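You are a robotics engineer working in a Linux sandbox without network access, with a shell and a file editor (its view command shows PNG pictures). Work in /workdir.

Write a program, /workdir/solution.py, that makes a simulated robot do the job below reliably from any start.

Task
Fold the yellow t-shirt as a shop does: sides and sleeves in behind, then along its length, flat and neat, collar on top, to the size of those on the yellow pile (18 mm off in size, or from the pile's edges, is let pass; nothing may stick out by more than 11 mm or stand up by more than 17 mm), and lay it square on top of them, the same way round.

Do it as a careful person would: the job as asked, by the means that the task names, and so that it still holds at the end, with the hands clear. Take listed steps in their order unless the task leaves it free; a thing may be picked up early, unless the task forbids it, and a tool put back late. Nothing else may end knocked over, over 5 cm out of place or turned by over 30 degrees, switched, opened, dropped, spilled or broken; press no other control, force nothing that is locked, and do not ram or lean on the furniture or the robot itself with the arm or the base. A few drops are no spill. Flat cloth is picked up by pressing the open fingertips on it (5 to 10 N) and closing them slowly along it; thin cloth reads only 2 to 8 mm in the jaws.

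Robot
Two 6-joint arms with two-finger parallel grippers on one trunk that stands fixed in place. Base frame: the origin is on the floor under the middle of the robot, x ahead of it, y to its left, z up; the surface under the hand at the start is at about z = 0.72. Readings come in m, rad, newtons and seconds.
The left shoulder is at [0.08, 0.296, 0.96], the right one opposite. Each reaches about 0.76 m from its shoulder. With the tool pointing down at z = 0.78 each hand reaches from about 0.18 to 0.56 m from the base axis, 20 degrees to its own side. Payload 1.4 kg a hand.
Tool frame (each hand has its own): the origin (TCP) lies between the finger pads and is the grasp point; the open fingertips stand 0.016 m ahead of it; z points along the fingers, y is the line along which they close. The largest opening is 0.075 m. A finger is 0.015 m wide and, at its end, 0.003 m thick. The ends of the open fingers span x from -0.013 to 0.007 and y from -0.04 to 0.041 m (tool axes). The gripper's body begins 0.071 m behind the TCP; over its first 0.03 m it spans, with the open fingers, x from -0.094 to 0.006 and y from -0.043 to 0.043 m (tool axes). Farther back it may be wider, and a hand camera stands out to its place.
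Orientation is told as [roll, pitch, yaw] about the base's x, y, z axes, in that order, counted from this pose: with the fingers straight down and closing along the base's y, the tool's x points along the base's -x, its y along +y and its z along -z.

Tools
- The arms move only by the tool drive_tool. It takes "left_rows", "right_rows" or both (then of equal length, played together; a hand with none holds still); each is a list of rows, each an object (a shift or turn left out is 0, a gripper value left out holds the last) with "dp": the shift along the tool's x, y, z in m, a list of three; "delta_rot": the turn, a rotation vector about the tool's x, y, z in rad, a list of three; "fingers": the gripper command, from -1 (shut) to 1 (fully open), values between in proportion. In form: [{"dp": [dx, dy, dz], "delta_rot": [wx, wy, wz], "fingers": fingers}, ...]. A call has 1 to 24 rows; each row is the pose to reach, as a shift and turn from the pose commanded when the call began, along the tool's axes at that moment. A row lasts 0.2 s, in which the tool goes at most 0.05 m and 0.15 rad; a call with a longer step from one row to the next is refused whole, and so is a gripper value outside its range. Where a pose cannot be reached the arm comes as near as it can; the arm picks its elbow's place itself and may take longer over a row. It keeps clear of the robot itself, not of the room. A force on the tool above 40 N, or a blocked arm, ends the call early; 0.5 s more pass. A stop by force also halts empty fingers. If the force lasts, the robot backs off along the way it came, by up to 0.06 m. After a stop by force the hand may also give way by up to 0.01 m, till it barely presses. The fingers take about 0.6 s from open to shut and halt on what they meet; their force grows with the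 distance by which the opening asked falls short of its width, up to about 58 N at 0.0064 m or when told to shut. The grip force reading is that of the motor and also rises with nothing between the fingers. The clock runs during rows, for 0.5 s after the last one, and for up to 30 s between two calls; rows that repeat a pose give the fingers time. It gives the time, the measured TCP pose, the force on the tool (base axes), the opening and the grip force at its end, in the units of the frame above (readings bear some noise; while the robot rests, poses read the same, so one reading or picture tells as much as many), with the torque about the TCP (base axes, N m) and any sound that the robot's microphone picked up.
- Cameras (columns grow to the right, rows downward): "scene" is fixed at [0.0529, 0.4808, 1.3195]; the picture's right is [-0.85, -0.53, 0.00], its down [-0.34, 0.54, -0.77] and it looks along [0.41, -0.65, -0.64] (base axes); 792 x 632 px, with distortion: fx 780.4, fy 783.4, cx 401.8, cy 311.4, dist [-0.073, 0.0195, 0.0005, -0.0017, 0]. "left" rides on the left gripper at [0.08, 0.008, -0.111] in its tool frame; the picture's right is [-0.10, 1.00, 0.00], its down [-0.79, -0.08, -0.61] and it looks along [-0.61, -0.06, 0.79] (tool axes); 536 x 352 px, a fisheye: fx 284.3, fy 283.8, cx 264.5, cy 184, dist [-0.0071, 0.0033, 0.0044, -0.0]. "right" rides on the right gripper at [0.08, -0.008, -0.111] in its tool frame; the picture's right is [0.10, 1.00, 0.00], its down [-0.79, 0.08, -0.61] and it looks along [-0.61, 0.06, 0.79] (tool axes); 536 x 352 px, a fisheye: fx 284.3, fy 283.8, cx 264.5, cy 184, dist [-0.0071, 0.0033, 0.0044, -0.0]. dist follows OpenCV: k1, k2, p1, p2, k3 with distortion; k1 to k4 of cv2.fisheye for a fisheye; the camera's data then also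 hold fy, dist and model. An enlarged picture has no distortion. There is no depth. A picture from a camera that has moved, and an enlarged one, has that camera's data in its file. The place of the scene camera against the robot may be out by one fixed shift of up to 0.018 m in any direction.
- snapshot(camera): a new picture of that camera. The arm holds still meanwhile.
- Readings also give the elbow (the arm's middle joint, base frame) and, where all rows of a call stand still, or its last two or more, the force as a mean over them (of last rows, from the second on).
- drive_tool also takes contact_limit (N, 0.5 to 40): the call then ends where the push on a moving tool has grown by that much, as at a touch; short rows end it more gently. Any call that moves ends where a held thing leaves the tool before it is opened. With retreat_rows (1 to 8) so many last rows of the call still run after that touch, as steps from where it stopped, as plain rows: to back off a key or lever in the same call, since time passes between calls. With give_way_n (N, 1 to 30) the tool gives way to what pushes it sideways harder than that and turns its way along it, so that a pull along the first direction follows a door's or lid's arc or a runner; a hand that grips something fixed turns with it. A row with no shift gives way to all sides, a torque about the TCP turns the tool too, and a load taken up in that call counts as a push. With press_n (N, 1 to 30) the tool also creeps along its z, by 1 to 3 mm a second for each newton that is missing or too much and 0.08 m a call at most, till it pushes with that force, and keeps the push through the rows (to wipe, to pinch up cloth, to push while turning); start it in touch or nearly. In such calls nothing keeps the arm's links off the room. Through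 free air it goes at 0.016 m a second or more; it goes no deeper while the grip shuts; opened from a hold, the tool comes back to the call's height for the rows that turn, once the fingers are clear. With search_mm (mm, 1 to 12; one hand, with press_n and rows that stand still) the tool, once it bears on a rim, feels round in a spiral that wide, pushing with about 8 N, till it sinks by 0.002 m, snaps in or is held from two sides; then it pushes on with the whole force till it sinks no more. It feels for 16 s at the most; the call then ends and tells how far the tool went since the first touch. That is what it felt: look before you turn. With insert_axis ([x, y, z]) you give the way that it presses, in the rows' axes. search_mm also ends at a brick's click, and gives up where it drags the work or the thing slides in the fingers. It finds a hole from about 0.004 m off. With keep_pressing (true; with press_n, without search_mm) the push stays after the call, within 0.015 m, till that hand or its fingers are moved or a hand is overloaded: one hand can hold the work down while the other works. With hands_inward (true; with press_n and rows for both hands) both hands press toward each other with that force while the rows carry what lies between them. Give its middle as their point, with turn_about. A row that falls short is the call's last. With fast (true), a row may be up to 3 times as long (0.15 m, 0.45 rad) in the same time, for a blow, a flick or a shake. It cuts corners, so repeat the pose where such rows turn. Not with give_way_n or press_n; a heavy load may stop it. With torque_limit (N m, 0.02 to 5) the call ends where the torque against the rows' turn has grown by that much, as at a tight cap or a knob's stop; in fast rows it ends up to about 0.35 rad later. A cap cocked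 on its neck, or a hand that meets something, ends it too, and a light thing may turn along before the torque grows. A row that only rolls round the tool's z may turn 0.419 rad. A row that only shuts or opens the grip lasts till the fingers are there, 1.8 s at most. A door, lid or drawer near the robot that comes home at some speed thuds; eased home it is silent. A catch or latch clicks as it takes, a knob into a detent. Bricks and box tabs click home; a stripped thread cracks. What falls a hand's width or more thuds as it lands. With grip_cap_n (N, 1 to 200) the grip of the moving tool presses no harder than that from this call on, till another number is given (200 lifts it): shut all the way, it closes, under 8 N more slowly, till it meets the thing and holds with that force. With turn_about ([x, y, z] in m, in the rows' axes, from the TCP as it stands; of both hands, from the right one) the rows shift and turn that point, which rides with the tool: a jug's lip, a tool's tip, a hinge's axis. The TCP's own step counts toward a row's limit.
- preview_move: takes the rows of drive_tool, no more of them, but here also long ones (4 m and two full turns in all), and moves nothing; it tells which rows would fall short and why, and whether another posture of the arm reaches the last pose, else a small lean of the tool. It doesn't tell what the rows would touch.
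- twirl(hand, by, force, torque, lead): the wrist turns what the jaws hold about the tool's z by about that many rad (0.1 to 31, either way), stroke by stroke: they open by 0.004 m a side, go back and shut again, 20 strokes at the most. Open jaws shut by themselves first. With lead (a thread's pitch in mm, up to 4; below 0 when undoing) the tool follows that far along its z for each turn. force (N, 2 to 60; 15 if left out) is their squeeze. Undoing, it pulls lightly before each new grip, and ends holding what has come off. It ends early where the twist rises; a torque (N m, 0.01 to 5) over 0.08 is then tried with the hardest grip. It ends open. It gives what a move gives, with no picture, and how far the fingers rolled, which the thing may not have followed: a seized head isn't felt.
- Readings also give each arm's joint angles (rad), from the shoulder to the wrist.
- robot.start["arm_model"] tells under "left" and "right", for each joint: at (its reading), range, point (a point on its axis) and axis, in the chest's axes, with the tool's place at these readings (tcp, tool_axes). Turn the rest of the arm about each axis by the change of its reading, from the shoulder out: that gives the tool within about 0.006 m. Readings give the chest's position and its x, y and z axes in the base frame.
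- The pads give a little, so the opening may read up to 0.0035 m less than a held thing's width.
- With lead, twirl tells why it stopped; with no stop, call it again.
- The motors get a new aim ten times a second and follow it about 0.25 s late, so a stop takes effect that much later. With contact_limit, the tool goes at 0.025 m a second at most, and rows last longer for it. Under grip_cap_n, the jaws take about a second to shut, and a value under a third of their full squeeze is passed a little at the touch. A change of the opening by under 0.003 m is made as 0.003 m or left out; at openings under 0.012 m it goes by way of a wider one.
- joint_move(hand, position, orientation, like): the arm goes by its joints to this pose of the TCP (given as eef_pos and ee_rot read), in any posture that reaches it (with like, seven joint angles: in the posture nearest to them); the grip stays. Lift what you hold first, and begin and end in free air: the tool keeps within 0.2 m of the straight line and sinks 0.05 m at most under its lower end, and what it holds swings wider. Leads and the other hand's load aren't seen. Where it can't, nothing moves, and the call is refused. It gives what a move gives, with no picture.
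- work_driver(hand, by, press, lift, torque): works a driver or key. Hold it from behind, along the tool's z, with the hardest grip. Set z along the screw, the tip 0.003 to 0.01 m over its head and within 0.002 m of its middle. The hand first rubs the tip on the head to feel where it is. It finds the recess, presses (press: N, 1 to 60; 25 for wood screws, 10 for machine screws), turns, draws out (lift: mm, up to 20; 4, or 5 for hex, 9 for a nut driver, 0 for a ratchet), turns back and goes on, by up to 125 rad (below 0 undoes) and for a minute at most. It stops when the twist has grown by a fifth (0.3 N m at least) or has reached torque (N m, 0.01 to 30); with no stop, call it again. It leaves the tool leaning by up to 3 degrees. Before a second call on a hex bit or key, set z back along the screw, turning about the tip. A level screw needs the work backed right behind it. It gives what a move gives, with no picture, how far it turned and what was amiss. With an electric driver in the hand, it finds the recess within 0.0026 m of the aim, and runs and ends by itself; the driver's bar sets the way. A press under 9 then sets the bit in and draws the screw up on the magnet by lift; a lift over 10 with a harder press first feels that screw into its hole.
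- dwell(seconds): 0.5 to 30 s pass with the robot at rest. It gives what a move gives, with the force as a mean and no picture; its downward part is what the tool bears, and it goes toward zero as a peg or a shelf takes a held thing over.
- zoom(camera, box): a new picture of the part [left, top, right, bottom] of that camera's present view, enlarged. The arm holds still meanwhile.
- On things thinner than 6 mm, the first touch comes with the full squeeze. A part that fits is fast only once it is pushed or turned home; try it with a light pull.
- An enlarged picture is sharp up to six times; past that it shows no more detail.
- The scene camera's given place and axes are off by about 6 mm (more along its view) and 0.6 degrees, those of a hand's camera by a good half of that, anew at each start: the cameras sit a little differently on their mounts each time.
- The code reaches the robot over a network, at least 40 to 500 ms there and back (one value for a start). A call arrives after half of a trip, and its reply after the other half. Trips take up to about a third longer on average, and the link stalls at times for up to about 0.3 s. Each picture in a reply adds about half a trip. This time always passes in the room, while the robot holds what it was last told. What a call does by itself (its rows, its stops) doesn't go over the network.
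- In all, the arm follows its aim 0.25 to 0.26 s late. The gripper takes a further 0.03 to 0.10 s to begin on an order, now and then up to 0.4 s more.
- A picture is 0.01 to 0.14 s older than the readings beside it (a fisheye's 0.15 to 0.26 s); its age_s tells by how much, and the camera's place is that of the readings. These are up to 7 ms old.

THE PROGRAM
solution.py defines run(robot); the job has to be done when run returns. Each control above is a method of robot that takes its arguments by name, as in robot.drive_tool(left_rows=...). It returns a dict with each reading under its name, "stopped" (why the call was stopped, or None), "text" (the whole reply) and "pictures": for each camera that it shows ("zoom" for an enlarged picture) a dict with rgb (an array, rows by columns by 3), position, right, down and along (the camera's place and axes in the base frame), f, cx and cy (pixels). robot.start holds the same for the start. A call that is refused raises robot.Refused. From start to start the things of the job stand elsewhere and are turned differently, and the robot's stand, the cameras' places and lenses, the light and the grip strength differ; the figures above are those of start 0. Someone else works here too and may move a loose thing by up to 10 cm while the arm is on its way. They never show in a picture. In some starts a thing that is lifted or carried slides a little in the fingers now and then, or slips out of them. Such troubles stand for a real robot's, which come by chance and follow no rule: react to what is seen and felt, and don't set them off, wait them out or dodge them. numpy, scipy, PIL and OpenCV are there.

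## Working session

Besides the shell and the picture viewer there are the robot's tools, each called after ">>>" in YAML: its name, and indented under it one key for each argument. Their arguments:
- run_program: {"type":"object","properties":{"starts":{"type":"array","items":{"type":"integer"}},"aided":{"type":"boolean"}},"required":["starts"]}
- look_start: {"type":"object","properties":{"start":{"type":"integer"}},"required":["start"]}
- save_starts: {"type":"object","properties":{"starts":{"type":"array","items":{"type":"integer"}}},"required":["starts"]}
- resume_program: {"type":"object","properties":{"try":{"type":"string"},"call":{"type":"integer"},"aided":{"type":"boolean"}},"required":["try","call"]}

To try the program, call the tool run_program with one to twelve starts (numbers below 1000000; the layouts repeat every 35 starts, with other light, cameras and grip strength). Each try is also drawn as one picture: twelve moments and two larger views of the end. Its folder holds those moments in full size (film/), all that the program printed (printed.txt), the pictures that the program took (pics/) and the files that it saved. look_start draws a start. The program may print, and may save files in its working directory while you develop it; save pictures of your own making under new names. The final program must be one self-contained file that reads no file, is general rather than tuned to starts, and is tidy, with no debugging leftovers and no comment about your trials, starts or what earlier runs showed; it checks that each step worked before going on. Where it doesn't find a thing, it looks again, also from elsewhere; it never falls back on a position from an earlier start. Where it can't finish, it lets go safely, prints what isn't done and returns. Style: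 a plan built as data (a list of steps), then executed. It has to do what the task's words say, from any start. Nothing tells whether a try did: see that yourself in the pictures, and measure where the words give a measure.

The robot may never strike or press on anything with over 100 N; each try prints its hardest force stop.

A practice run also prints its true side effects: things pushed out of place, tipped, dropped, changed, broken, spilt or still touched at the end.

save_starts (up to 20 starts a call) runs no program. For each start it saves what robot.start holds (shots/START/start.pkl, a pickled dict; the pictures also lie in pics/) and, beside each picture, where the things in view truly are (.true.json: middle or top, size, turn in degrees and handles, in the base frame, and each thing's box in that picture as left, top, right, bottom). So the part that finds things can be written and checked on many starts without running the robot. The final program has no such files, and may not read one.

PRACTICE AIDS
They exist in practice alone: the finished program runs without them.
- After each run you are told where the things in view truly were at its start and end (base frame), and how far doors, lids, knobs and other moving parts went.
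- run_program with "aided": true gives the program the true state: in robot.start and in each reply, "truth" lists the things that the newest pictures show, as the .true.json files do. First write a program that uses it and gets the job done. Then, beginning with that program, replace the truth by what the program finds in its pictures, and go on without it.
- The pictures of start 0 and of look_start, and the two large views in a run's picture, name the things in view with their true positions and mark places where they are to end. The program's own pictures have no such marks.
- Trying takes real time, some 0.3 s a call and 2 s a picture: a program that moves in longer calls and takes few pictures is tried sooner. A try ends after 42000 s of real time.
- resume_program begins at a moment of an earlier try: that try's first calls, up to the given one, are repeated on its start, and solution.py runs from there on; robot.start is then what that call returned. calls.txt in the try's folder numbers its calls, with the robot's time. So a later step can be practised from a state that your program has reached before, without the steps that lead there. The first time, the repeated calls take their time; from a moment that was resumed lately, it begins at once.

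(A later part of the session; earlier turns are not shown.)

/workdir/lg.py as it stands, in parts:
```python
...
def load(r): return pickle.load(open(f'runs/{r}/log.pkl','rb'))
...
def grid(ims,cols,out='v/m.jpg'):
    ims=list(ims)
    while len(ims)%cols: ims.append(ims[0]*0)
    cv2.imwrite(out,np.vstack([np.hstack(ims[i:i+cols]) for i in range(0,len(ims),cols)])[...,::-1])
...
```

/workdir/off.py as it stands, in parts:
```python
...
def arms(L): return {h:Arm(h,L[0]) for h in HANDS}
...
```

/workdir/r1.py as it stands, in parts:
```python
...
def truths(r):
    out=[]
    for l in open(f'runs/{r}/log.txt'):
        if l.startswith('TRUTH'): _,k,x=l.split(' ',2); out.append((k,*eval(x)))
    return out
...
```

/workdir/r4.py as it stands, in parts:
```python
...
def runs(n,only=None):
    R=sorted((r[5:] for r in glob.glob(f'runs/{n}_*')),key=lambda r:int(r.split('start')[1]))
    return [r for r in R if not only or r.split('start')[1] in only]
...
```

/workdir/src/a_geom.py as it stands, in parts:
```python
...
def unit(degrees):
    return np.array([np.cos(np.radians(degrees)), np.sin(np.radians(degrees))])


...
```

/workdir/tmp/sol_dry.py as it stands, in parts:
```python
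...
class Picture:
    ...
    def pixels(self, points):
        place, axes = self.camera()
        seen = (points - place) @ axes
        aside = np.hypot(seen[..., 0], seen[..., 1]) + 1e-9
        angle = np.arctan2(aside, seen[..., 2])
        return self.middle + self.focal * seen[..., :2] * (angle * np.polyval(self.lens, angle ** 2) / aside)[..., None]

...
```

View /workdir/v/m.jpg

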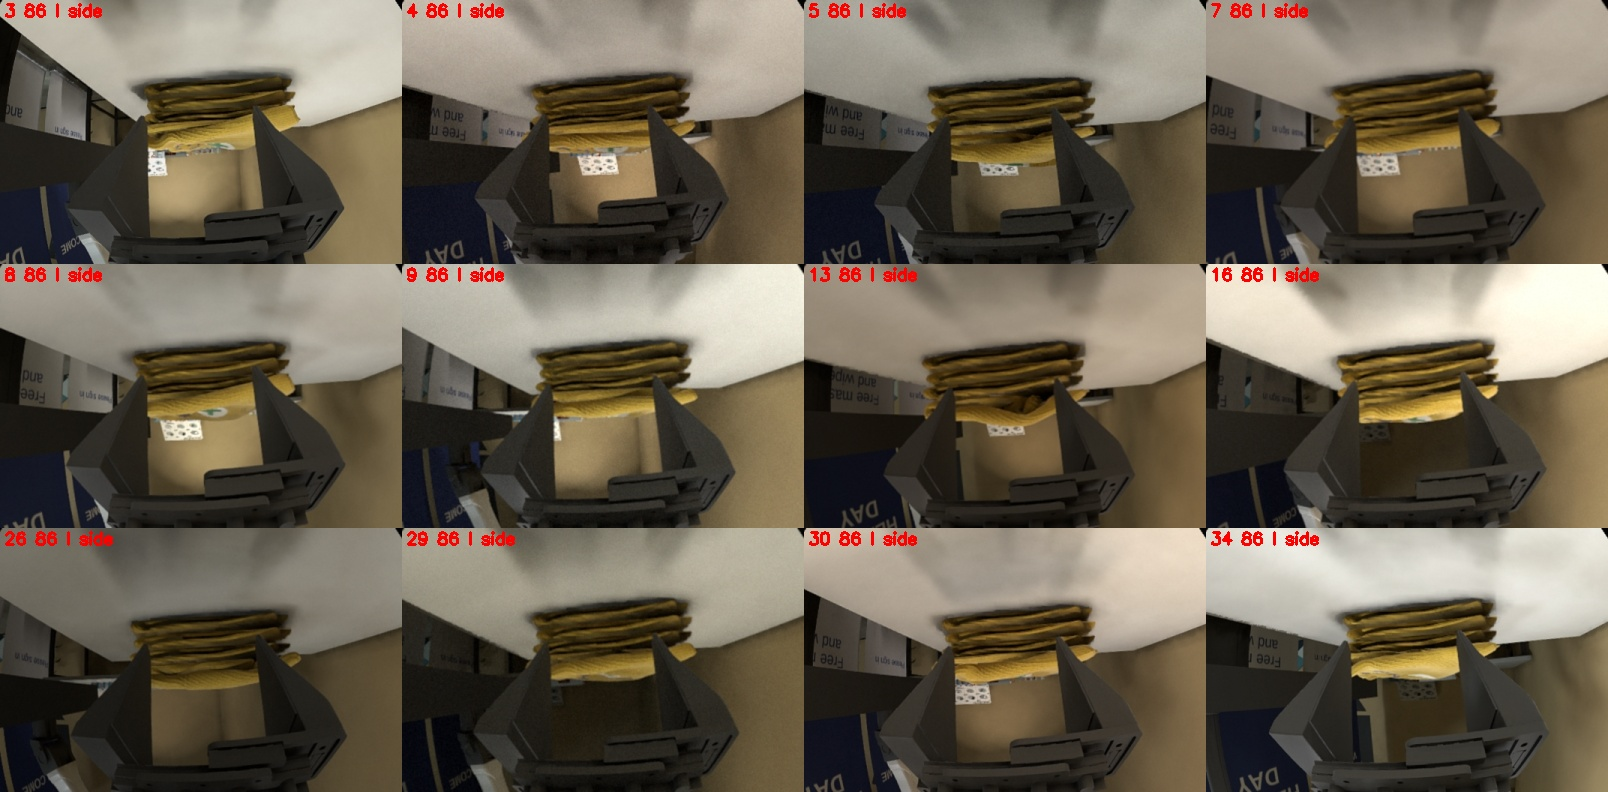

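```bash
cd /workdir && cat r4.py r1.py r2.py r9.py; cat src/a_geom.py src/b_vision.py src/c_shapes.py src/d_move.py
```

```text
"""python r4.py RUN tag,tag,... [starts] : merged top views at the first fit with that tag"""
from r2 import *
def merged(P,place,hd,z,ur,vr,res):
    V=[topview(p,place,hd,z,ur,vr,res) for p in P]; M=[(v.min(2)>.08)*(v.max(2)>.3)*1.+1e-3 for v in V]
    return u8(sum(v*m[...,None] for v,m in zip(V,M))/sum(M)[...,None])
def runs(n,only=None):
    R=sorted((r[5:] for r in glob.glob(f'runs/{n}_*')),key=lambda r:int(r.split('start')[1]))
    return [r for r in R if not only or r.split('start')[1] in only]
if __name__=='__main__':
  ims=[]; tags=sys.argv[2].split(',')
  for tag in tags:
   for r in runs(sys.argv[1],sys.argv[3:]):
    L=load(r); I=fits(L,tag); im=np.zeros((280,270,3),np.uint8)
    if I:
        P,F=fitpics(L,I[0]); im=merged(P,F['place'],F['heading'],.727,.28,.27,.002)[:280,:270]; lab(im,f"{r[9:]} {F['agree']:.2f}")
    ims.append(im)
  grid(ims,6)
from off import *
import sys
def truths(r):
    out=[]
    for l in open(f'runs/{r}/log.txt'):
        if l.startswith('TRUTH'): _,k,x=l.split(' ',2); out.append((k,*eval(x)))
    return out
def loc(P,o,h): P=np.array(P); return np.c_[(P[:,:2]-o)@unit(h),(P[:,:2]-o)@unit(h+90),P[:,2]]
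def f(X,z=None): return ' '.join('(%4d %4d'%(x[0]*1e3,x[1]*1e3)+(')' if z is None else ' %3d)'%((x[2]-z)*1e3)) for x in X)
def order(X): return X[np.argsort(np.arctan2(X[:,1],X[:,0]))]
if __name__=='__main__':
  for r in sorted(glob.glob(f'runs/{sys.argv[1]}_*')):
    r=r[5:]; print(r,open(f'runs/{r}/log.txt').readline().strip()[4:])
    for k,t,pl in truths(r):
        if t and k in('fold_sides','turn_strip'):
            nk=np.array(t['neck'][:2]); c=np.array(t['corners'])[:,:2]; hem=c[np.argsort(np.linalg.norm(c-nk,axis=1))[2:]].mean(0); h=bearing(nk-hem); o=nk-unit(h)*.2435
            print('   ',k[:6],f(order(loc(t['corners'],o,h))),'own',f(loc(t['own_corners'],o,h)),t['top_z'],t['lies_open'])
        if t and pl and k in('fold_onto_pile','pat'):
            o,h=np.array(pl[-1][0][:2]),pl[-1][1]
            print('   ',k[:6],f(order(loc(t['corners'],o,h))),'own',f(loc(t['own_corners']+[t['neck']],o,h),.782),t['top_z'],t['lies_open'])
from r1 import *
def fitpics(L,i):
    """pictures belonging to the last fit logged at entry i, with their errors"""
    A=arms(L); F=L[i]['fits'][-1]; P=[]; j=i
    idx=[k for k in range(i,0,-1) if L[k]['tag'].startswith('snap') and next(iter(L[k]['pictures'])) in HANDS][:len(F['errors'])][::-1]
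    for k,(h,e) in zip(idx,F['errors']): p=pic(A,L[k]); p.error=e; p.truth=L[k].get('truth'); P.append(p)
    return P,F
def fits(L,key): return [i for i,d in enumerate(L) if 'fits' in d and key in d['tag']]
def u8(v): return np.ascontiguousarray(np.clip(v*215,0,255).astype(np.uint8))
if __name__=='__main__':
  ims=[]
  for r in sorted(glob.glob(f'runs/{sys.argv[1]}_*')):
    r=r[5:]; L=load(r); I=fits(L,'shirt_is_on_pile')
    if not I: continue
    P,F=fitpics(L,I[0]); k,t,pl=next(x for x in truths(r) if x[0]=='fold_onto_pile'); c,h=np.array(pl[-1][0][:2]),pl[-1][1]
    im=u8(topview(P[0],c,h,.79,.17,.17,.001)); cv2.rectangle(im,(170-107,170-122),(170+107,170+122),(0,0,255),1)
    for k,col in (('corners',(255,0,0)),('own_corners',(0,150,0))):
        for x in t[k]: d=np.array(x[:2])-c; cv2.circle(im,(int(170-d@unit(h+90)*1e3),int(170-d@unit(h)*1e3)),3,col,-1)
    ims.append(lab(im,f"{r[9:]} {t['lies_open']} {t['top_z']}"))
  grid(ims,4)
"""python r9.py RUN start substring cam scale cols : extra snapshots after calls with that tag"""
from r4 import *
ims=[]; sc=float(sys.argv[5])
for r in runs(sys.argv[1],sys.argv[2].split(',')):
    L=load(r)
    for i,d in enumerate(L):
        if any(s in d.get('after','')+d.get('mark','') for s in sys.argv[3].split(',')):
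            for cam,p in d['pictures'].items():
                if cam in sys.argv[4].split(',') and d['tag'].startswith('snap'):
                    im=np.ascontiguousarray(p['rgb']); im=cv2.resize(im,(int(536*sc),int(352*sc)) if cam!='scene' else (int(536*sc),int(352*sc)),interpolation=cv2.INTER_AREA) if cam!='scene' else cv2.resize(im[-450:,:686],(int(536*sc),int(352*sc)),interpolation=cv2.INTER_AREA)
                    ims.append(lab(im,f"{r[9:]} {i} {cam[0]} {(d.get('after') or d.get('mark'))[-16:]}"))
grid(ims,int(sys.argv[6]))
"""Fold the yellow t-shirt as a shop does and lay it on the yellow pile.

The shirt is turned on the table till both hands reach its left side, pinched there, lifted and laid
down in a zigzag, which folds both sides in behind. The strip is turned back, pinched across its
middle and laid on the pile, which is drawn within reach for that and pushed back afterwards.
"""
from collections import namedtuple

import cv2
import numpy as np
from scipy.interpolate import PchipInterpolator, RBFInterpolator
from scipy.spatial.transform import Rotation

HANDS = ("left", "right")
TABLE = 0.72                          # height of the table top
TOOL_DOWN = np.diag([-1.0, 1.0, -1.0])
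FINGERTIP = 0.016                     # how far the fingertips stand ahead of the TCP
WIDE = 0.075                          # the largest opening


class Trouble(Exception):
    """A step did not work."""


# ---------------------------------------------------------------- geometry
# A pose is (x, y, z, yaw, tilt, lean) of the fingertips, in m and degrees. The fingers close across
# the yaw; tilt swings them forward along it, lean to its right. The camera rides behind them.

def unit(degrees):
    return np.array([np.cos(np.radians(degrees)), np.sin(np.radians(degrees))])


def bearing(vector):
    return np.degrees(np.arctan2(vector[1], vector[0]))


def skew(v):
    return np.array([[0, -v[2], v[1]], [v[2], 0, -v[0]], [-v[1], v[0], 0]])


def turned(rotvec):
    return cv2.Rodrigues(np.asarray(rotvec, float))[0]


def rotvec(matrix):
    return cv2.Rodrigues(matrix)[0].ravel()


def squared_up(axes):
    u, _, vt = np.linalg.svd(np.array(axes, float).T)
    return u @ vt


def tool_axes(yaw, tilt, lean):
    yaw, tilt, lean = np.radians([yaw, tilt, lean])
    return turned([0, 0, yaw]) @ turned([-lean, 0, 0]) @ turned([0, -tilt, 0]) @ TOOL_DOWN


def eased(count):
    """Fractions of a way, one for each row, slow at both ends."""
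    t = np.arange(1, count + 1) / count
    return t - 0.8 * np.sin(2 * np.pi * t) / (2 * np.pi)


def curve(waypoints, count):
    """Rows along a smooth curve through waypoints that begin with x, y, z."""
    waypoints = np.array(waypoints, float)
    way = np.r_[0, np.cumsum(np.linalg.norm(np.diff(waypoints[:, :3], axis=0), axis=1) + 1e-4)]
    return PchipInterpolator(way / way[-1], waypoints)(eased(count))


# ---------------------------------------------------------------- arms
# An arm's error is what its readings leave out: six joint offsets (rad) and a shift (m).

ERROR_SPREAD = np.r_[np.radians([0.8, 0.5, 0.6, 2.0, 1.8, 2.2]), 0.003, 0.003, 0.005]
PLAY = np.r_[np.radians([0.1, 0.1, 0.15, 0.7, 0.5, 0.4]), 0.0015, 0.0015, 0.002]
JOINTS = [0, 1, 3, 4, 5, 6]           # the seventh listed joint is fixed


class Arm:
    """One arm's kinematics, its latest readings and its estimated error."""

    def __init__(self, hand, start):
        model, chest = start["arm_model"][hand], np.array(start["chest position"])
        axes = np.array(model["axis"])[JOINTS]
        self.hand = hand
        self.zero = np.array(model["at"])[JOINTS]
        self.points = np.array(model["point"])[JOINTS] + chest
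        self.axes = axes / np.linalg.norm(axes, axis=1, keepdims=True)
        self.zero_axes = squared_up(model["tool_axes"])
        self.zero_tip = np.array(model["tcp"]) + chest + self.zero_axes[:, 2] * FINGERTIP
        self.limits = np.array(model["range"])[JOINTS] + np.outer([0.07, 0.07, 0.07, 0.07, 0.07, 0.03], [1, -1])
        self.limits[2, 0] = 0.72      # a nearly straight elbow misreads forces
        self.usual_error = np.zeros(9)
        self.error = np.zeros(9)
        self.read(start)
        self.pose = np.r_[self.tip(), np.degrees(start[hand + "_ee_rot"][2]), 0, 0]

    def read(self, reply):
        self.tcp = np.array(reply[self.hand + "_eef_pos"])
        self.rotation = Rotation.from_euler("xyz", reply[self.hand + "_ee_rot"]).as_matrix() @ TOOL_DOWN
        self.joints = np.array(reply[self.hand + "_joint angles"])[JOINTS]
        self.opening = reply[self.hand + "_opening"]

    def forward(self, joints):
        """Fingertip, tool axes, and how a turn of each joint shifts and turns the fingertip."""
        rotation, shift, points, axes = np.eye(3), np.zeros(3), np.zeros((6, 3)), np.zeros((6, 3))
        for i in range(6):
            points[i], axes[i] = rotation @ self.points[i] + shift, rotation @ self.axes[i]
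            rotation = rotation @ turned(self.axes[i] * (joints[i] - self.zero[i]))
            shift = points[i] - rotation @ self.points[i]
        tip = rotation @ self.zero_tip + shift
        return tip, rotation @ self.zero_axes, np.vstack([np.cross(axes, tip - points).T, axes.T])

    def error_effect(self, joints, point=None):
        """The matrix that takes an error to the shift and turn of the fingertip, or of a point on the hand."""
        tip, _, effect = self.forward(joints)
        if point is not None:
            effect[:3] -= skew(point - tip) @ effect[3:]
        return np.hstack([effect, np.eye(6, 3)])

    def slip(self, joints):
        """The shift and turn from the fingertips as read to the true ones. Heights go by touch, not by sight."""
        slip = self.error_effect(joints) @ self.error
        slip[2] = 0
        return slip

    def tip(self):
        return self.tcp + self.rotation[:, 2] * FINGERTIP + self.slip(self.joints)[:3]

    def inverse(self, tip, rotation, joints):
        """Joints that put the fingertips there, with the nearest orientation that the arm can take."""
        weight = np.r_[1, 1, 1, 0.02, 0.02, 0.02]
        for _ in range(30):
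            now, axes, effect = self.forward(joints)
            miss, effect, free = weight * np.r_[tip - now, rotvec(rotation @ axes.T)], weight[:, None] * effect, np.ones(6, bool)
            for _ in range(6):
                step = np.linalg.solve((effect * free).T @ (effect * free) + 2e-5 * np.eye(6), (effect * free).T @ miss)
                stuck = free & np.where(step < 0, joints <= self.limits[:, 0], joints >= self.limits[:, 1])
                if not stuck.any():
                    break
                free[stuck.argmax()] = False
            size = np.abs(step).max()
            joints = np.clip(joints + step * min(1, 0.3 / max(size, 1e-9)), *self.limits.T)
            if size < 2e-3:
                break
        return joints

    def tilt_needed(self, place, yaw):
        """The least tilt with which the fingertips reach a place on the table, both at one height."""
        for tilt in range(0, 42, 3):
            axes = tool_axes(yaw, tilt, 0)
            reached = self.forward(self.inverse(np.r_[place, TABLE + 0.04], axes, self.zero))[1]
            if np.linalg.norm(rotvec(axes @ reached.T)) < 0.015:
                break
        return tilt

    def aims(self, poses):
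        """The TCP places and tool axes to command so that the fingertips truly take these poses."""
        aims, joints = [], self.joints
        for pose in poses:
            slip = self.slip(joints)
            tip = pose[:3] - slip[:3]
            joints = self.inverse(tip, turned(-slip[3:]) @ tool_axes(*pose[3:]), joints)
            axes = self.forward(joints)[1]
            aims.append((tip - axes[:, 2] * FINGERTIP, axes))
        return aims


# ---------------------------------------------------------------- seeing

BADGE_RADIUS = 0.030
SLACK = 0.007                         # how far cloth usually lies from its ideal outline


class Picture:
    """A hand camera's picture with the table's colour as white, and the arm's posture at the time."""

    def __init__(self, data, arm):
        image = cv2.GaussianBlur(data["rgb"].astype(np.float32), (0, 0), 0.8) + 3
        few = image[::4, ::4].reshape(-1, 3)
        palest = few.min(1)
        self.image = image / np.median(few[palest >= np.percentile(palest, 90)], 0)
        self.focal, self.middle = np.array([data["f"], data["fy"]]), np.array([data["cx"], data["cy"]])
        self.lens = np.r_[np.array(data["dist"])[3::-1], 1]
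        self.axes, self.place = squared_up([data["right"], data["down"], data["along"]]), np.array(data["position"])
        self.arm, self.effect = arm, arm.error_effect(arm.joints, self.place)
        self.error = arm.usual_error

    def camera(self):
        slip = self.effect @ self.error
        return self.place + slip[:3], turned(slip[3:]) @ self.axes

    def pixels(self, points):
        place, axes = self.camera()
        seen = (points - place) @ axes
        aside = np.hypot(seen[..., 0], seen[..., 1]) + 1e-9
        angle = np.arctan2(aside, seen[..., 2])
        return self.middle + self.focal * seen[..., :2] * (angle * np.polyval(self.lens, angle ** 2) / aside)[..., None]

    def rays(self, pixels):
        """Directions in the camera's axes."""
        flat = (pixels - self.middle) / self.focal
        angle = radius = np.linalg.norm(flat, axis=1) + 1e-9
        for _ in range(3):
            angle = radius / np.polyval(self.lens, angle ** 2)
        return np.c_[flat * (np.sin(angle) / radius)[:, None], np.cos(angle)]

    def colours(self, pixels):
        """At a grid of pixels: yellowness, whether it is yellow cloth, whether it is white."""
        colour = cv2.remap(self.image, pixels.astype(np.float32), None, cv2.INTER_LINEAR)
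        red, green, blue = np.moveaxis(colour, -1, 0)
        tint = green - blue
        cloth = (tint > 0.42 * green) & (green > 0.2) & (red < 1.45 * green)
        return tint, cloth, (np.abs(tint) < 0.22 * green) & (green > 0.36)

    def edges(self, points, normals, reach):
        """Where cloth gives way to white along each normal: found or not, the pixel, and metres per pixel."""
        count, steps = 41, np.linspace(-reach, reach, 41)
        pixels = self.pixels(points[:, None] + normals[:, None] * steps[:, None])
        tint, cloth, white = self.colours(pixels)
        pitch = np.linalg.norm(pixels[:, -1] - pixels[:, 0], axis=1) / (count - 1) + 1e-3
        wide = np.clip(np.round(3 / pitch), 1, 9).astype(int)
        narrow, line = np.maximum(wide // 3, 1), np.arange(len(points))

        def at(values, offset):
            return values[line[:, None], np.clip(np.arange(count) + offset[:, None], 0, count - 1)]

        fall = (at(tint, -narrow) - at(tint, narrow)) * (1 - 0.3 * np.abs(steps) / reach)
        fall *= at(cloth, -wide) & (at(tint, wide) < 0.3 * at(tint, -wide)) & at(white, 2 * wide)
        best = fall.argmax(1)
        found = (fall[line, best] > 0.02) & (best > 0) & (best < count - 1)
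        return found, pixels[line, best], (steps[1] - steps[0]) / pitch


class Shape:
    """A thing's outline, with its white badge if that shows, as edge points in its own axes.

    u runs toward the collar and v to the left of that. corners: rows of u, v, z, clockwise. top: the height
< truncated lines 309-320 >
... length
                edge += [(a + (b - a) * k / length, normal, False) for k in np.linspace(0.006, length - 0.006, int(length / 0.012))]
        if badge:
            edge += [(np.r_[badge + BADGE_RADIUS * unit(angle), top], np.r_[-unit(angle), 0], True) for angle in range(0, 360, 18)]
        edge = [e for e in edge if keep is None or keep(e[0])]
        self.points, self.normals, self.on_badge = (np.array(column) for column in zip(*edge))
        self.shares = self.blend(self.points[:, :2])
        self.give = (self.shares[:, :, None] * self.normals[:, None, :2]).reshape(len(edge), self.anchors.size)

    def stencil(self, heading, cell):
        """A top view for matching: positive on cloth, negative on the badge and just outside."""
        half = int((np.linalg.norm(self.corners[:, :2], axis=1).max() + 0.03) / cell)
        axes = np.array([unit(heading), unit(heading + 90)]) / cell
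        inside = np.zeros((2 * half + 1, 2 * half + 1), np.float32)
        cv2.fillPoly(inside, [np.int32(np.round(self.corners[:, :2] @ axes + half))], 1)
        stencil = 2 * inside - cv2.dilate(inside, np.ones((9, 9)))
        if self.badge:
            cv2.circle(stencil, tuple(int(k) for k in np.round(self.badge @ axes + half)), int(BADGE_RADIUS / cell), -2, -1)
        return stencil


class Thing:
    """Where a shape lies: its origin, its heading in degrees, and the shifts of its anchors."""

    def __init__(self, shape, place, heading, warp=None):
        self.shape, self.place, self.heading = shape, np.array(place, float), float(heading)
        self.warp = 0 * shape.anchors if warp is None else warp
        self.edge_count, self.agreement = 0, 0.0

    def at(self, u, v):
        u, v = (u, v) + self.shape.blend([[u, v]])[0] @ self.warp
        return self.place + u * unit(self.heading) + v * unit(self.heading + 90)

    def outline(self):
        axes = turned([0, 0, np.radians(self.heading)]).T
        points = self.shape.points + self.shape.shares @ self.warp @ np.eye(2, 3)
        return points @ axes + np.r_[self.place, 0], self.shape.normals @ axes


def search(pictures, shape, area, headings):
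    """The best match of a shape, its origin within an area (x from, x to, y from, y to), in a top view."""
    cell = 0.006
    stencils = [shape.stencil(heading, cell) for heading in headings]
    margin = len(stencils[0]) // 2 * cell
    x, y = np.meshgrid(np.arange(area[0] - margin, area[1] + margin + cell, cell), np.arange(area[2] - margin, area[3] + margin + cell, cell))
    votes = np.zeros(x.shape, np.float32)
    for picture in pictures:
        _, cloth, white = picture.colours(picture.pixels(np.dstack([x, y, np.full(x.shape, shape.top)])))
        votes += cloth.astype(np.float32) - white
    matches = [cv2.minMaxLoc(cv2.matchTemplate(np.clip(votes, -1, 1), stencil, cv2.TM_CCORR)) for stencil in stencils]
    best = int(np.argmax([match[1] for match in matches]))
    return Thing(shape, np.array([area[0], area[2]]) + cell * np.array(matches[best][3]), headings[best])


def fit(pictures, guess, doubt=0.05, arm_doubt=PLAY, reaches=(0.045, 0.03, 0.018, 0.01, 0.008)):
    """Move a thing's outline onto the edges in the pictures, and refine the arms' errors with it.

    The unknowns are the thing's place, heading and warp, an error for each arm and some play for each picture.
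    """
    shape, size = guess.shape, 3 + guess.warp.size
    spread = np.r_[doubt, doubt, doubt * 4, np.full(guess.warp.size, SLACK), np.tile(arm_doubt, 2), np.tile(PLAY, len(pictures))]
    slots = [(size + 9 * HANDS.index(p.arm.hand) + np.arange(9), size + 18 + 9 * i + np.arange(9)) for i, p in enumerate(pictures)]
    unknown = np.zeros(len(spread))

    def apply():
        for picture, (shared, own) in zip(pictures, slots):
            picture.error = picture.arm.usual_error + unknown[shared] + unknown[own]
        return Thing(shape, guess.place + unknown[:2], guess.heading + np.degrees(unknown[2]), guess.warp + unknown[3:size].reshape(-1, 2))

    def slant(picture, points, normals):
        """How far each edge seems to move inward when it rises by one unit."""
        back = picture.camera()[0] - points
        return (back * normals).sum(1) / back[:, 2]

    def in_sight(picture, points, normals):
        """Grazing views tell nothing, and a tall thing's near sides show its lower layers, not its outline."""
        slants = slant(picture, points, normals)
        steep = np.linalg.norm(picture.camera()[0] - points, axis=1) < 3 * (picture.camera()[0][2] - points[:, 2])
        return steep & (np.abs(slants) * shape.rough < 0.006) & (shape.on_badge | ~((slants > 0.02) & shape.tall))

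    thing = apply()
    for reach in reaches:
        points, normals = thing.outline()
        marks = []
        for picture in pictures:
            found, pixels, grain = picture.edges(points, normals, reach)
            found &= in_sight(picture, points, normals)
            noise = np.sqrt(grain ** 2 + (shape.rough * slant(picture, points, normals)) ** 2 + 0.002 ** 2)
            marks.append((found, picture.rays(pixels[found]), noise[found]))
        for _ in range(2):
            normal_matrix, pull, thing_count = np.diag(spread ** -2.0), unknown * spread ** -2.0, 0
            for picture, (shared, own), (found, rays, noise) in zip(pictures, slots, marks):
                place, axes = picture.camera()
                point, normal, way = points[found], normals[found], rays @ axes.T
                way *= ((point[:, 2] - place[2]) / way[:, 2])[:, None]
                miss = ((place + way - point) * normal).sum(1)
                slide = np.c_[normal[:, :2], -(normal * way).sum(1) / way[:, 2]]
                slope = np.zeros((len(miss), len(unknown)))
                slope[:, :2], slope[:, 3:size] = -normal[:, :2], -shape.give[found]
                slope[:, 2] = -np.cross(place + way - np.r_[thing.place, 0], normal)[:, 2]
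                slope[:, shared] = slope[:, own] = np.c_[slide, np.cross(way, slide)] @ picture.effect
                weight = 1 / noise ** 2 / (1 + (miss / np.maximum(1.5 * noise, reach / 4)) ** 2)
                normal_matrix += (slope.T * weight) @ slope
                pull += (slope.T * weight) @ miss
                thing_count += int((np.abs(miss) < 2 * noise).sum())
            unknown -= np.linalg.solve(normal_matrix, pull)
            thing = apply()
            points, normals = thing.outline()
    wrong = 0
    for picture in pictures:
        _, cloth, white = picture.colours(picture.pixels(points[:, None] + normals[:, None] * np.array([[-0.012], [0.012]])))
        wrong += int(((white[:, 0] | cloth[:, 1]) & in_sight(picture, points, normals) & ~shape.on_badge).sum())
    thing.edge_count, thing.agreement = thing_count, thing_count / max(thing_count + wrong, 1)
    return thing



# ---------------------------------------------------------------- the shirts

HEM, SHOULDER, NECK = -0.2435, 0.231, 0.2435      # places along the flat shirt, from its middle
BADGE = 0.1165
WIDTH, LENGTH, PILE_TOP = 0.215, 0.244, TABLE + 0.058
HALF = 0.101                                      # half the width of the strip that the side folds leave
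COLLAR = [(NECK, 0.071), (0.257, 0.059), (0.2465, 0.038), (0.242, 0.015)]
OPEN_SIDE = [(HEM, 0.184), (0.0515, 0.185), (0.0385, 0.222), (0.1395, 0.286), (0.2155, 0.150)]


def both_sides(left, *height):
    return [(u, v, *height) for u, v in left] + [(u, -v, *height) for u, v in reversed(left)]


FLAT = Shape(both_sides(OPEN_SIDE + COLLAR, TABLE + 0.0035), TABLE + 0.006, 0.002, (BADGE, 0))
SHIRT = Shape(FLAT.corners, FLAT.top, 0.002, FLAT.badge, both_sides([(HEM, 0.184), (0.05, 0.185), (0.14, 0.286)]) + [(NECK, 0)])
STRIP_SIDE = [(HEM, HALF - 0.005), (0, HALF), (SHOULDER, HALF + 0.005)]
STRIP = Shape(both_sides(STRIP_SIDE + COLLAR, TABLE + 0.010), TABLE + 0.013, 0.004, (BADGE, 0), both_sides(STRIP_SIDE) + [(BADGE, 0)])
PILE = Shape([(u, v, TABLE + 0.048) for u, v in [
    (-0.106, 0.090), (-0.052, 0.098), (0.024, 0.103), (0.090, 0.103), (0.123, 0.072), (0.120, -0.050), (0.113, -0.090),
    (0.090, -0.112), (0.0, -0.112), (-0.050, -0.108), (-0.110, -0.099), (-0.114, -0.040), (-0.110, 0.045)]],
    TABLE + 0.053, 0.003, (-0.014, 0.003), tall=True)
PILE_MIDDLE = (0.005, -0.005)
ON_PILE = Shape(both_sides([(-0.122, 0.098), (0.105, 0.11), (0.122, 0.075)], PILE_TOP + 0.012), PILE_TOP + 0.025, 0.004, (-0.01, 0),
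                both_sides([(-0.122, 0.098), (0.105, 0.11)]) + [(-0.01, 0)], tall=True)


# ---------------------------------------------------------------- moving

ROW_SHIFT, ROW_TURN, CALL_ROWS = 0.048, 0.145, 24
HOLDING = 0.0012                      # shut jaws that read wider than this have cloth between them
TWO_PLIES = 0.0022                    # and wider than this, a pinch of both the front and the back


def finger_command(opening):
    return float(np.clip(2 * opening / WIDE - 1, -1, 1))


def abreast(rows, facing):
    """Both hands' poses from rows of x, y, z, heading, span, swing, left tilt, right tilt.

    The hands stand side by side across the heading and close along it; swing brings the fingers of both
    forward. The right hand is turned to the left, and the left one either faces it or is turned alike.
    """
    x, y, z, heading, span, swing, *tilts = np.atleast_2d(rows).T
    paths = {}
    for hand, side, tilt in zip(HANDS, (1, -1), tilts):
        out, turn = side * span / 2 * unit(heading + 90), -side if facing else 1
        paths[hand] = np.column_stack([x + out[0], y + out[1], z, heading + 90 * turn, tilt, swing * turn])
    return paths


def between(left, right, z):
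    """The x, y, z, heading and span with which the hands stand at two places."""
    return [*(left + right) / 2, z, (bearing(left - right) + 90) % 360 - 180, np.linalg.norm(left - right)]


class Hands:
    """Both arms, with their grips and cameras."""

    def __init__(self, robot):
        self.robot = robot
        self.arms = {hand: Arm(hand, robot.start) for hand in HANDS}

    def drive(self, rows, **options):
        try:
            reply = self.robot.drive_tool(**{hand + "_rows": rows[hand] for hand in rows}, **options)
        except self.robot.Refused as refusal:
            raise Trouble(f"a move was refused: {refusal}") from refusal
        for arm in self.arms.values():
            arm.read(reply)
        if reply["stopped"]:
            raise Trouble(f"a move was stopped: {reply['stopped']}")

    def follow(self, paths, opening=None, **options):
        """Take the fingertips through poses, a row for each, with more rows where a step is too long."""
        arms = [self.arms[hand] for hand in paths]
        aims = list(zip(*(arm.aims(np.atleast_2d(paths[arm.hand])) for arm in arms)))
        stages, grips = [[(arm.tcp, arm.rotation) for arm in arms]], []
        for stage, width in zip(aims, np.broadcast_to(opening, len(aims))):
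            steps = [(p0, r0, p1 - p0, rotvec(r0.T @ r1)) for (p0, r0), (p1, r1) in zip(stages[-1], stage)]
            count = 1 + int(max(max(np.linalg.norm(shift) / ROW_SHIFT, np.linalg.norm(turn) / ROW_TURN) for *_, shift, turn in steps))
            stages += [[(p0 + shift * k, r0 @ turned(turn * k)) for p0, r0, shift, turn in steps] for k in np.arange(1, count + 1) / count]
            grips += [{} if width is None else {"fingers": finger_command(width)}] * count
        for arm in arms:
            arm.pose = np.atleast_2d(paths[arm.hand])[-1]
        for first in range(0, len(grips), CALL_ROWS):
            begin, *chunk = stages[first:first + CALL_ROWS + 1]
            self.drive({arm.hand: [{"dp": (r0.T @ (stage[i][0] - p0)).tolist(), "delta_rot": rotvec(r0.T @ stage[i][1]).tolist(), **grip}
                                   for stage, grip in zip(chunk, grips[first:])] for i, (arm, (p0, r0)) in enumerate(zip(arms, begin))}, **options)
        for arm in arms:
            lag = arm.rotation.T @ (arm.tip() - arm.pose[:3])
            if np.linalg.norm(lag) > 0.03:
                self.drive({arm.hand: [{"dp": (lag * k).tolist()} for k in eased(int(np.linalg.norm(lag) / 0.025) + 1)]})
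                raise Trouble(f"the {arm.hand} hand does not get where it should")

    def move(self, goals, opening=None):
        """Go straight to a pose for each hand, and come to rest gently."""
        begins = {hand: self.now(hand) for hand in goals}
        ways = {hand: np.ravel(goals[hand]) - begins[hand] for hand in goals}
        count = 3 + int(max(max(np.linalg.norm(way[:3]) / 0.028, np.linalg.norm(way[3:]) / 5) for way in ways.values()))
        self.follow({hand: begins[hand] + eased(count)[:, None] * ways[hand] for hand in goals}, opening)

    def now(self, hand):
        return np.r_[self.arms[hand].tip(), self.arms[hand].pose[3:]]

    def shifted(self, hands, shift):
        return {hand: self.now(hand) + np.r_[shift, 0, 0, 0] for hand in hands}

    def press(self, poses, force, opening, plumb=False):
        """Set the open fingertips down at these poses and press straight down. Gives the options that go on pressing."""
        self.move(poses, opening)
        down = np.mean([self.arms[hand].rotation.T @ [0, 0, -1] for hand in poses], 0)
        pressing = {"press_n": force, "insert_axis": (down / np.linalg.norm(down)).tolist()} if plumb else {"press_n": force}
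        self.drive({hand: [{"dp": [0, 0, 0]}] * 4 for hand in poses}, **pressing)
        return pressing

    def slide(self, paths, force, opening):
        """Come down at the start of each path, press, take what lies there along the paths, and rise."""
        self.move({hand: path[0] + [0, 0, 0.07, 0, 0, 0] for hand, path in paths.items()}, opening)
        self.press({hand: path[0] for hand, path in paths.items()}, force, opening)
        self.follow({hand: path[1:] - path[0] + self.now(hand) for hand, path in paths.items()}, press_n=force)
        self.move(self.shifted(paths, [0, 0, 0.07]))

    def pinch(self, poses, opening, force, stages, plumb):
        """Pick up flat cloth: press the open fingertips on it and close them slowly."""
        pressing = self.press(poses, force, opening, plumb)
        self.drive({hand: [{"fingers": finger_command(opening * k)} for k in stages] for hand in poses}, **pressing)
        self.check_hold(TWO_PLIES)

    def check_hold(self, least=HOLDING):
        for hand, arm in self.arms.items():
            if arm.opening < least:
                raise Trouble(f"the {hand} hand does not hold the cloth")

    def carry(self, paths):
        self.follow(paths)
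        self.check_hold()

    def release(self, away, opening=0.03):
        """Open a little, then leave upward and to the side."""
        leave = np.outer([0, 0.02, 0.04, 0.4, 1], np.r_[away, 0.065, 0, 0, 0])
        self.follow({hand: self.now(hand) + leave for hand in HANDS}, opening)

    def look(self, hands=HANDS):
        return [Picture(self.robot.snapshot(camera=hand)["pictures"][hand], self.arms[hand]) for hand in hands]
```

```bash
cd /workdir && cat > r14.py <<'EOF'
"""python r14.py RUN [starts]: side views, rectified onto the vertical plane through the pile's axis"""
from r4 import *
ims=[]
for r in runs(sys.argv[1],sys.argv[2:]):
    L=load(r); A=arms(L); T=[x for x in truths(r) if x[0]=='fold_onto_pile']
    if not T: continue
    k,t,pl=T[0]; o,h=np.array(pl[-1][0][:2]),pl[-1][1]
    for i,d in enumerate(L):
        if d.get('after')=='side':
            p=pic(A,d); F=[F for e in L[:i] for F in e.get('fits',[]) if any(hh=='left' for hh,_ in F['errors'])][-1]
            p.error=[e for hh,e in F['errors'] if hh=='left'][-1]
            u,z=np.meshgrid(np.arange(-.16,.16,.0006),np.arange(.85,.70,-.0006))
            xy=o+u[...,None]*unit(h)+.085*unit(h+90)
            px=p.pixels(np.dstack([xy,z])).astype(np.float32)
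            im=cv2.remap(np.ascontiguousarray(d['pictures']['left']['rgb']),px,None,cv2.INTER_CUBIC)
            im=np.clip(im*(200/np.percentile(im,90)),0,255).astype(np.uint8)
            ims.append(lab(im,f"{r[9:]} {t['top_z']}"))
grid(ims,3)
EOF
python r14.py 028
```

```text
(no output)
```

View /workdir/v/m.jpg

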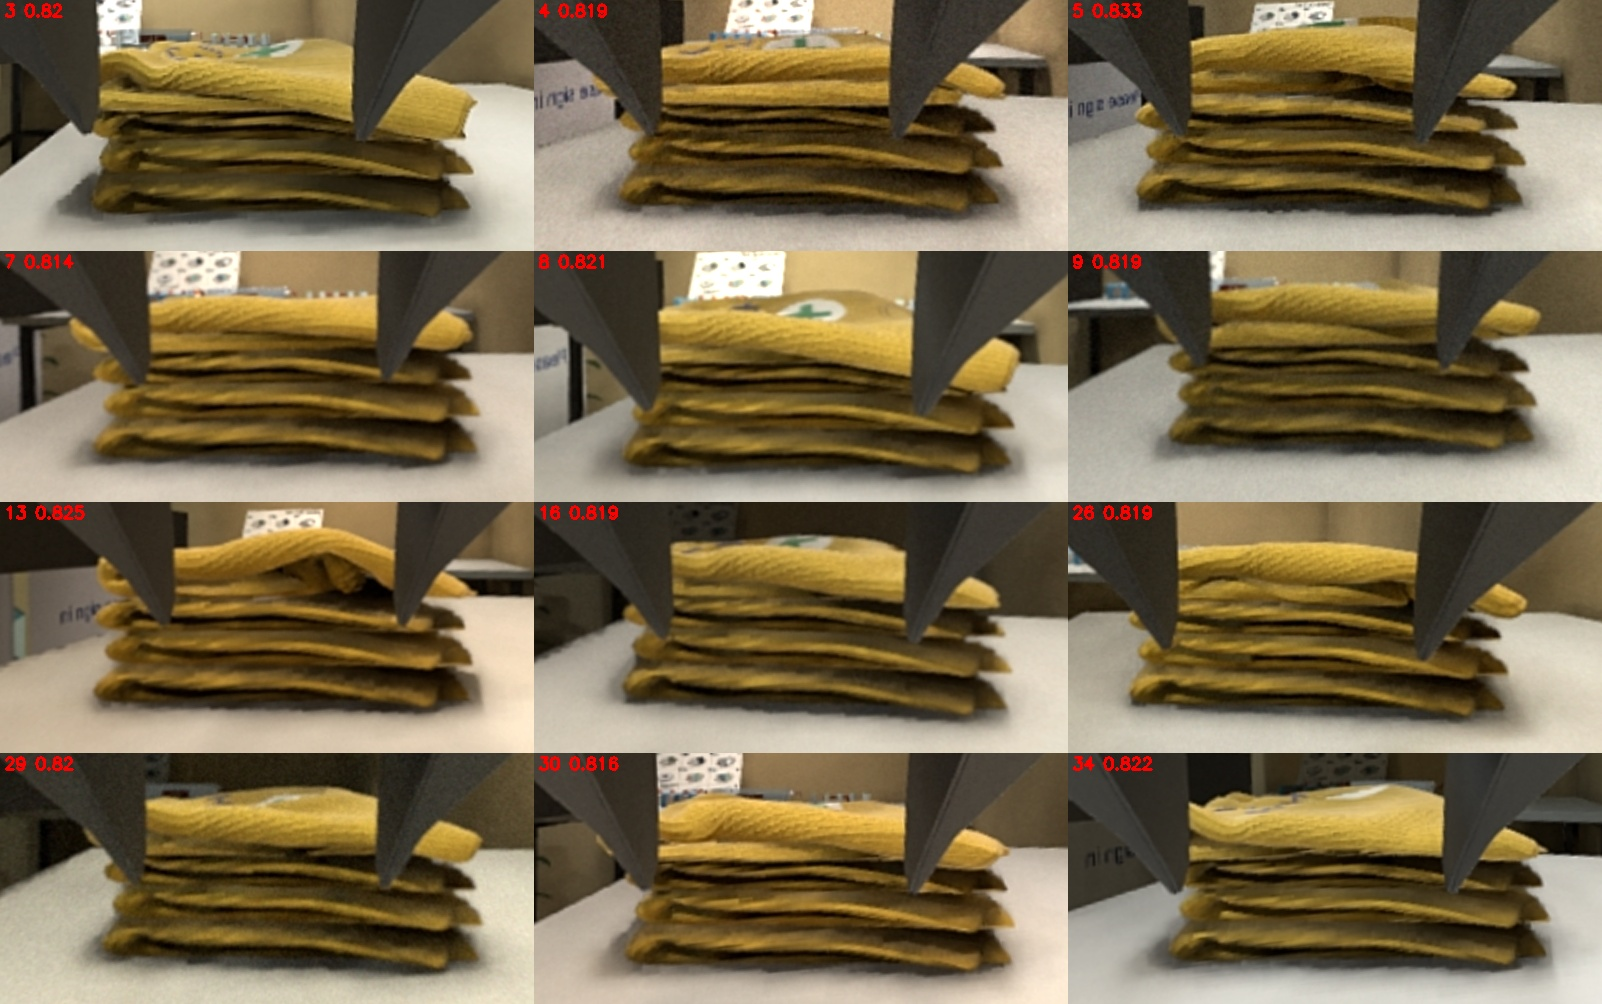

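```bash
cd /workdir && ls runs/028_start3 runs/028_start3/film; cat src/z_dev.py build.py; sed -n 68,92p src/b_vision.py; cat off.py; cat r13.py
```

```text
runs/028_start3:
calls.txt
film
film.png
log.pkl
log.txt
pics
printed.txt
solution.py

runs/028_start3/film:
00_0s.png
01_25s.png
02_36s.png
03_59s.png
04_71s.png
05_92s.png
06_107s.png
07_117s.png
08_126s.png
09_146s.png
10_177s.png
11_202s.png


# ================================================================ development only
import builtins, inspect, pickle, time, traceback
_LOG, _TXT, _T0 = [], open('log.txt', 'w'), time.time()
def note(*a): builtins.print(*a, file=_TXT, flush=True)
def _where():
    f, names = inspect.currentframe(), []
    while f:
        if f.f_code.co_name in ('carry_out', 'run', '_run'): break
        names.append(f.f_code.co_name); f = f.f_back
    return '/'.join(n for n in reversed(names) if n not in ('_where', 'drive_tool', 'snapshot', 'drive', '<listcomp>', '<dictcomp>', '_rec', '_fit', 'dwell', 'check'))
_JOB = []
class Spy:
    def __init__(s, robot): s.r, s.start, s.Refused, s.last = robot, robot.start, robot.Refused, robot.start; _LOG.append({**robot.start, 'tag': 'start'})
    def _rec(s, r, kind, **k): _LOG.append({**s.last, **r, 'tag': kind + _where(), **k}); return r
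    def drive_tool(s, **a):
        r = s.last = s._rec(s.r.drive_tool(**a), '', args=a); n = len(a.get('left_rows') or a.get('right_rows'))
        note(len(_LOG) - 1, _LOG[-1]['tag'], n, f"t={r['clock']:.1f} real={time.time()-_T0:.0f}", r['stopped'] or '')
        for h in HANDS:
            if h + '_rows' in a and _JOB:
                arm = _JOB[0].hands.arms[h]; arm.read(r); _LOG[-1][h + '_tip'] = arm.tip(); _LOG[-1][h + '_aim'] = arm.pose
                note('     ', h[0], np.round(arm.tip(), 4), 'off', np.round((arm.tip() - arm.pose[:3]) * 1e3, 1), 'F', r[h + '_force'], r[h + '_opening'])
        for l in r['text'].split('\n'):
            if 'reach' in l or 'sound' in l or 'left the' in l or 'leant' in l: note('    >>', l)
        return r
    def dwell(s, **a): r = s.last = s._rec(s.r.dwell(**a), 'dwell '); return r
    def snapshot(s, camera): return s._rec(s.r.snapshot(camera=camera), 'snap ')
_fit0 = fit
def fit(pictures, guess, *a, **k):
    t0 = time.process_time(); t = _fit0(pictures, guess, *a, **k); name = next(n for n, v in globals().items() if v is t.shape)
    _LOG[-1].setdefault('fits', []).append(dict(shape=name, place=t.place, heading=t.heading, warp=t.warp, n=t.edge_count, agree=t.agreement, errors=[(p.arm.hand, p.error) for p in pictures]))
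    note('  FIT', len(_LOG) - 1, name, np.round(t.place, 4), round(t.heading, 1), np.round(t.warp.ravel() * 1e3).astype(int), t.edge_count, round(t.agreement, 2), f'cpu {time.process_time()-t0:.2f}')
    return t
def mark(job, name, cams=('scene',)):
    T = []
    for c in cams: T += job.hands.robot.snapshot(camera=c).get('truth') or []; _LOG[-1]['mark'] = name
    sh = next((t for t in T if 'neck' in t), None); pl = sorted({str(t): t for t in T if t['name'].startswith('folded')}.values(), key=lambda t: t['centre'][2])
    if T: note('TRUTH', name, repr((sh, [(t['centre'], t['yaw'] + 90) for t in pl])))
_A0 = Arm.aims
def _aims(s, poses):
    out = _A0(s, poses); e = [np.degrees(np.linalg.norm(rotvec(R @ tool_axes(*p[3:]).T))) for p, (_, R) in zip(poses, out)]
    if max(e) > 9: k = int(np.argmax(e)); note('  ORI', s.hand, _where(), round(e[k]), np.round(poses[k], 2))
    return out
Arm.aims = _aims
_J0 = Job.__init__
def _init(s, robot): _J0(s, robot); _JOB.append(s)
Job.__init__ = _init
_T1 = Trouble.__init__
def _ti(s, *a): _T1(s, *a); note('TROUBLE', *a)
Trouble.__init__ = _ti
def _marked(step):
    def check(job):
        try: step.check(job)
        finally: mark(job, step.action.__name__)
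    return step._replace(check=check)
_run = run
def run(robot):
    global PLAN
    key = next((tuple(np.round(t['centre'][:2], 3)) for t in robot.start.get('truth') or [] if 'neck' in t), None)
    v = VAR.get(key, VAR.get(None, {})); note('VAR', v); globals().update(v)
    if 'EXTRA' in globals(): EXTRA()
    PLAN = [_marked(s) for s in PLAN]
    try: _run(Spy(robot))
    except Exception: builtins.print(traceback.format_exc()[-600:]); note(traceback.format_exc())
    finally: pickle.dump(_LOG, open('log.pkl', 'wb'))
from cam import truth
PARTS=['a_geom','b_vision','c_shapes','d_move','e_job']
def source(): return ''.join(open(f'/workdir/src/{p}.py').read().rstrip('\n')+'\n' for p in PARTS)
def build(V=None,extra='',out='solution.py'):
    s=source()
    if V is not None:
        K={}
        for k,v in V.items():
            if k is None: K[None]=v; continue
            c=[x for x in truth(k%35) if 'neck' in x][0]['centre']; K[round(c[0],3),round(c[1],3)]=v
        assert len(K)==len(V)
        s+=open('/workdir/src/z_dev.py').read()+'VAR='+repr(K)+'\n'+extra
    open('/workdir/'+out,'w').write(s)
if __name__=='__main__': build()
class Shape:
    """A thing's outline, with its white badge if that shows, as edge points in its own axes.

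    u runs toward the collar and v to the left of that. corners: rows of u, v, z, clockwise. top: the height
    of the upper face. rough: how far the edges' height may be out. Cloth warps as its anchors shift.
    """

    def __init__(self, corners, top, rough, badge=None, anchors=(), keep=None, tall=False):
        self.corners, self.top, self.rough, self.badge, self.tall = np.array(corners, float), top, rough, badge, tall
        self.anchors = np.array(anchors, float).reshape(-1, 2)
        self.blend = RBFInterpolator(self.anchors, np.eye(len(anchors))) if anchors else lambda points: np.zeros((len(points), 0))
        edge = []
        for a, b in zip(self.corners, np.roll(self.corners, -1, 0)):
            length = np.linalg.norm(b[:2] - a[:2])
            if length > 0.015:
                normal = np.array([a[1] - b[1], b[0] - a[0], 0]) / length
                edge += [(a + (b - a) * k / length, normal, False) for k in np.linspace(0.006, length - 0.006, int(length / 0.012))]
        if badge:
            edge += [(np.r_[badge + BADGE_RADIUS * unit(angle), top], np.r_[-unit(angle), 0], True) for angle in range(0, 360, 18)]
        edge = [e for e in edge if keep is None or keep(e[0])]
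        self.points, self.normals, self.on_badge = (np.array(column) for column in zip(*edge))
        self.shares = self.blend(self.points[:, :2])
        self.give = (self.shares[:, :, None] * self.normals[:, None, :2]).reshape(len(edge), self.anchors.size)

    def stencil(self, heading, cell):
"""offline helpers: run the program's own vision on logged pictures"""
import pickle,numpy as np,cv2,glob,time
from lg import load,snaps,after,sh,grid,lab
exec(''.join(open(f'/workdir/src/{f}.py').read() for f in('a_geom','b_vision','c_shapes')))
np.set_printoptions(precision=1,suppress=True,linewidth=200)
def arms(L): return {h:Arm(h,L[0]) for h in HANDS}
def pic(A,d,h=None):
    h=h or next(iter(d['pictures'])); A[h].read(d); return Picture(d['pictures'][h],A[h])
def pics(A,L,tag,k=0,hands=HANDS):
    i=[j for j,d in enumerate(L) if d['tag']==tag][k]+1; out=[]
    while i<len(L) and L[i]['tag'].startswith('snap'):
        if next(iter(L[i]['pictures'])) in hands: out.append(pic(A,L[i])); out[-1].truth=L[i].get('truth')
        i+=1
    return out
def tshirt(P):
    t=next(x for p in P for x in p.truth if 'neck' in x); return t
def flat_truth(t):
    c=np.array(t['own_corners'])[:,:2]; o=(c[0]+c[1])/2; hd=bearing(np.array(t['neck'][:2])-o); return Thing(SHIRT,o-unit(hd)*HEM,hd)
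def pile_truth(P):
    t=max((x for p in P for x in p.truth if x['name'].startswith('folded')),key=lambda x:x['centre'][2]); return np.array(t['centre'][:2]),t['yaw']+90
def calibrate(A,L,truth=False):
    P=pics(A,L,'look',0)+pics(A,L,'look',1)
    g=flat_truth(tshirt(P)) if truth else search(P,SHIRT,(.3,.65,-.2,.3),np.arange(-30,31,5))
    t=fit(P,g,1e-4 if truth else .05,ERROR_SPREAD,(.06,.045,.03,.018,.01,.008))
    for h in HANDS: A[h].usual_error=A[h].error=np.mean([p.error for p in P if p.arm.hand==h],0)
    return t,g,P
def draw(p,t,txt=''):
    im=np.ascontiguousarray(np.clip(p.image*215,0,255).astype(np.uint8)); X,N=t.outline(); ok,uv,_=p.edges(X,N,.008)
    for q,k in zip(p.pixels(X),ok): cv2.circle(im,tuple(int(x) for x in np.clip(q,-999,999)),2,(0,0,255) if k else (255,0,0),-1)
    return lab(im,txt)
def topview(p,place,hd,z,ur=.17,vr=.17,res=.001):
    U,V=np.meshgrid(np.arange(ur,-ur,-res),np.arange(vr,-vr,-res),indexing='ij'); X=np.dstack([place+U[...,None]*unit(hd)+V[...,None]*unit(hd+90),U*0+z])
    return cv2.remap(p.image,p.pixels(X).astype(np.float32),None,cv2.INTER_LINEAR)
RUNS=[r[5:] for r in sorted(glob.glob('runs/013_*')+glob.glob('runs/010_*'))]
"""pushes against truth"""
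from r4 import *
for r in runs(sys.argv[1],sys.argv[2:]):
    L=load(r); print(r[9:],'home',end=' '); pl=None; seen=False
    for i,d in enumerate(L):
        p=sorted([t for t in d.get('truth') or [] if t['name'].startswith('folded')],key=lambda t:t['centre'][2])
        if len(p)==3 and 'pictures' in d and d['pictures']:
            pl=p
            if not seen: print(p[0]['centre'][:2],p[0]['yaw']+90); seen=True
        if 'fits' in d and ('return' in d['tag'] or 'shirt_is_on' in d['tag']) :
            F=d['fits'][-1]; o,h=np.array(pl[0]['centre'][:2]),pl[0]['yaw']+90
            print('    fit',F['shape'],(loc([[*F['place'],0]],o,h)[0][:2]*1e3).round(),round(F['heading']-h,1),'true',o*1e3,h,'stack',[(loc([t['centre']],o,h)[0][:2]*1e3).round().tolist() for t in pl[1:]])
        if 'push_pile' in d['tag'] and 'right_tip' in d and d['right_tip'][2]<.76:
            o,h=np.array(pl[0]['centre'][:2]),pl[0]['yaw']+90
            nxt=sorted([t for t in L[i+1].get('truth') or [] if t['name'].startswith('folded')],key=lambda t:t['centre'][2]) if L[i+1]['tag'].startswith('snap') else []
            if len(nxt)==3: o,h=np.array(nxt[0]['centre'][:2]),nxt[0]['yaw']+90
            print('    ',i,d['tag'][-12:],'tip in pile',(loc([d['right_tip']],o,h)[0]*1e3-[0,0,720]).round(),'aim yaw',round(d['right_aim'][3]-90-h),'F',d['right_force'],'h',h)
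```

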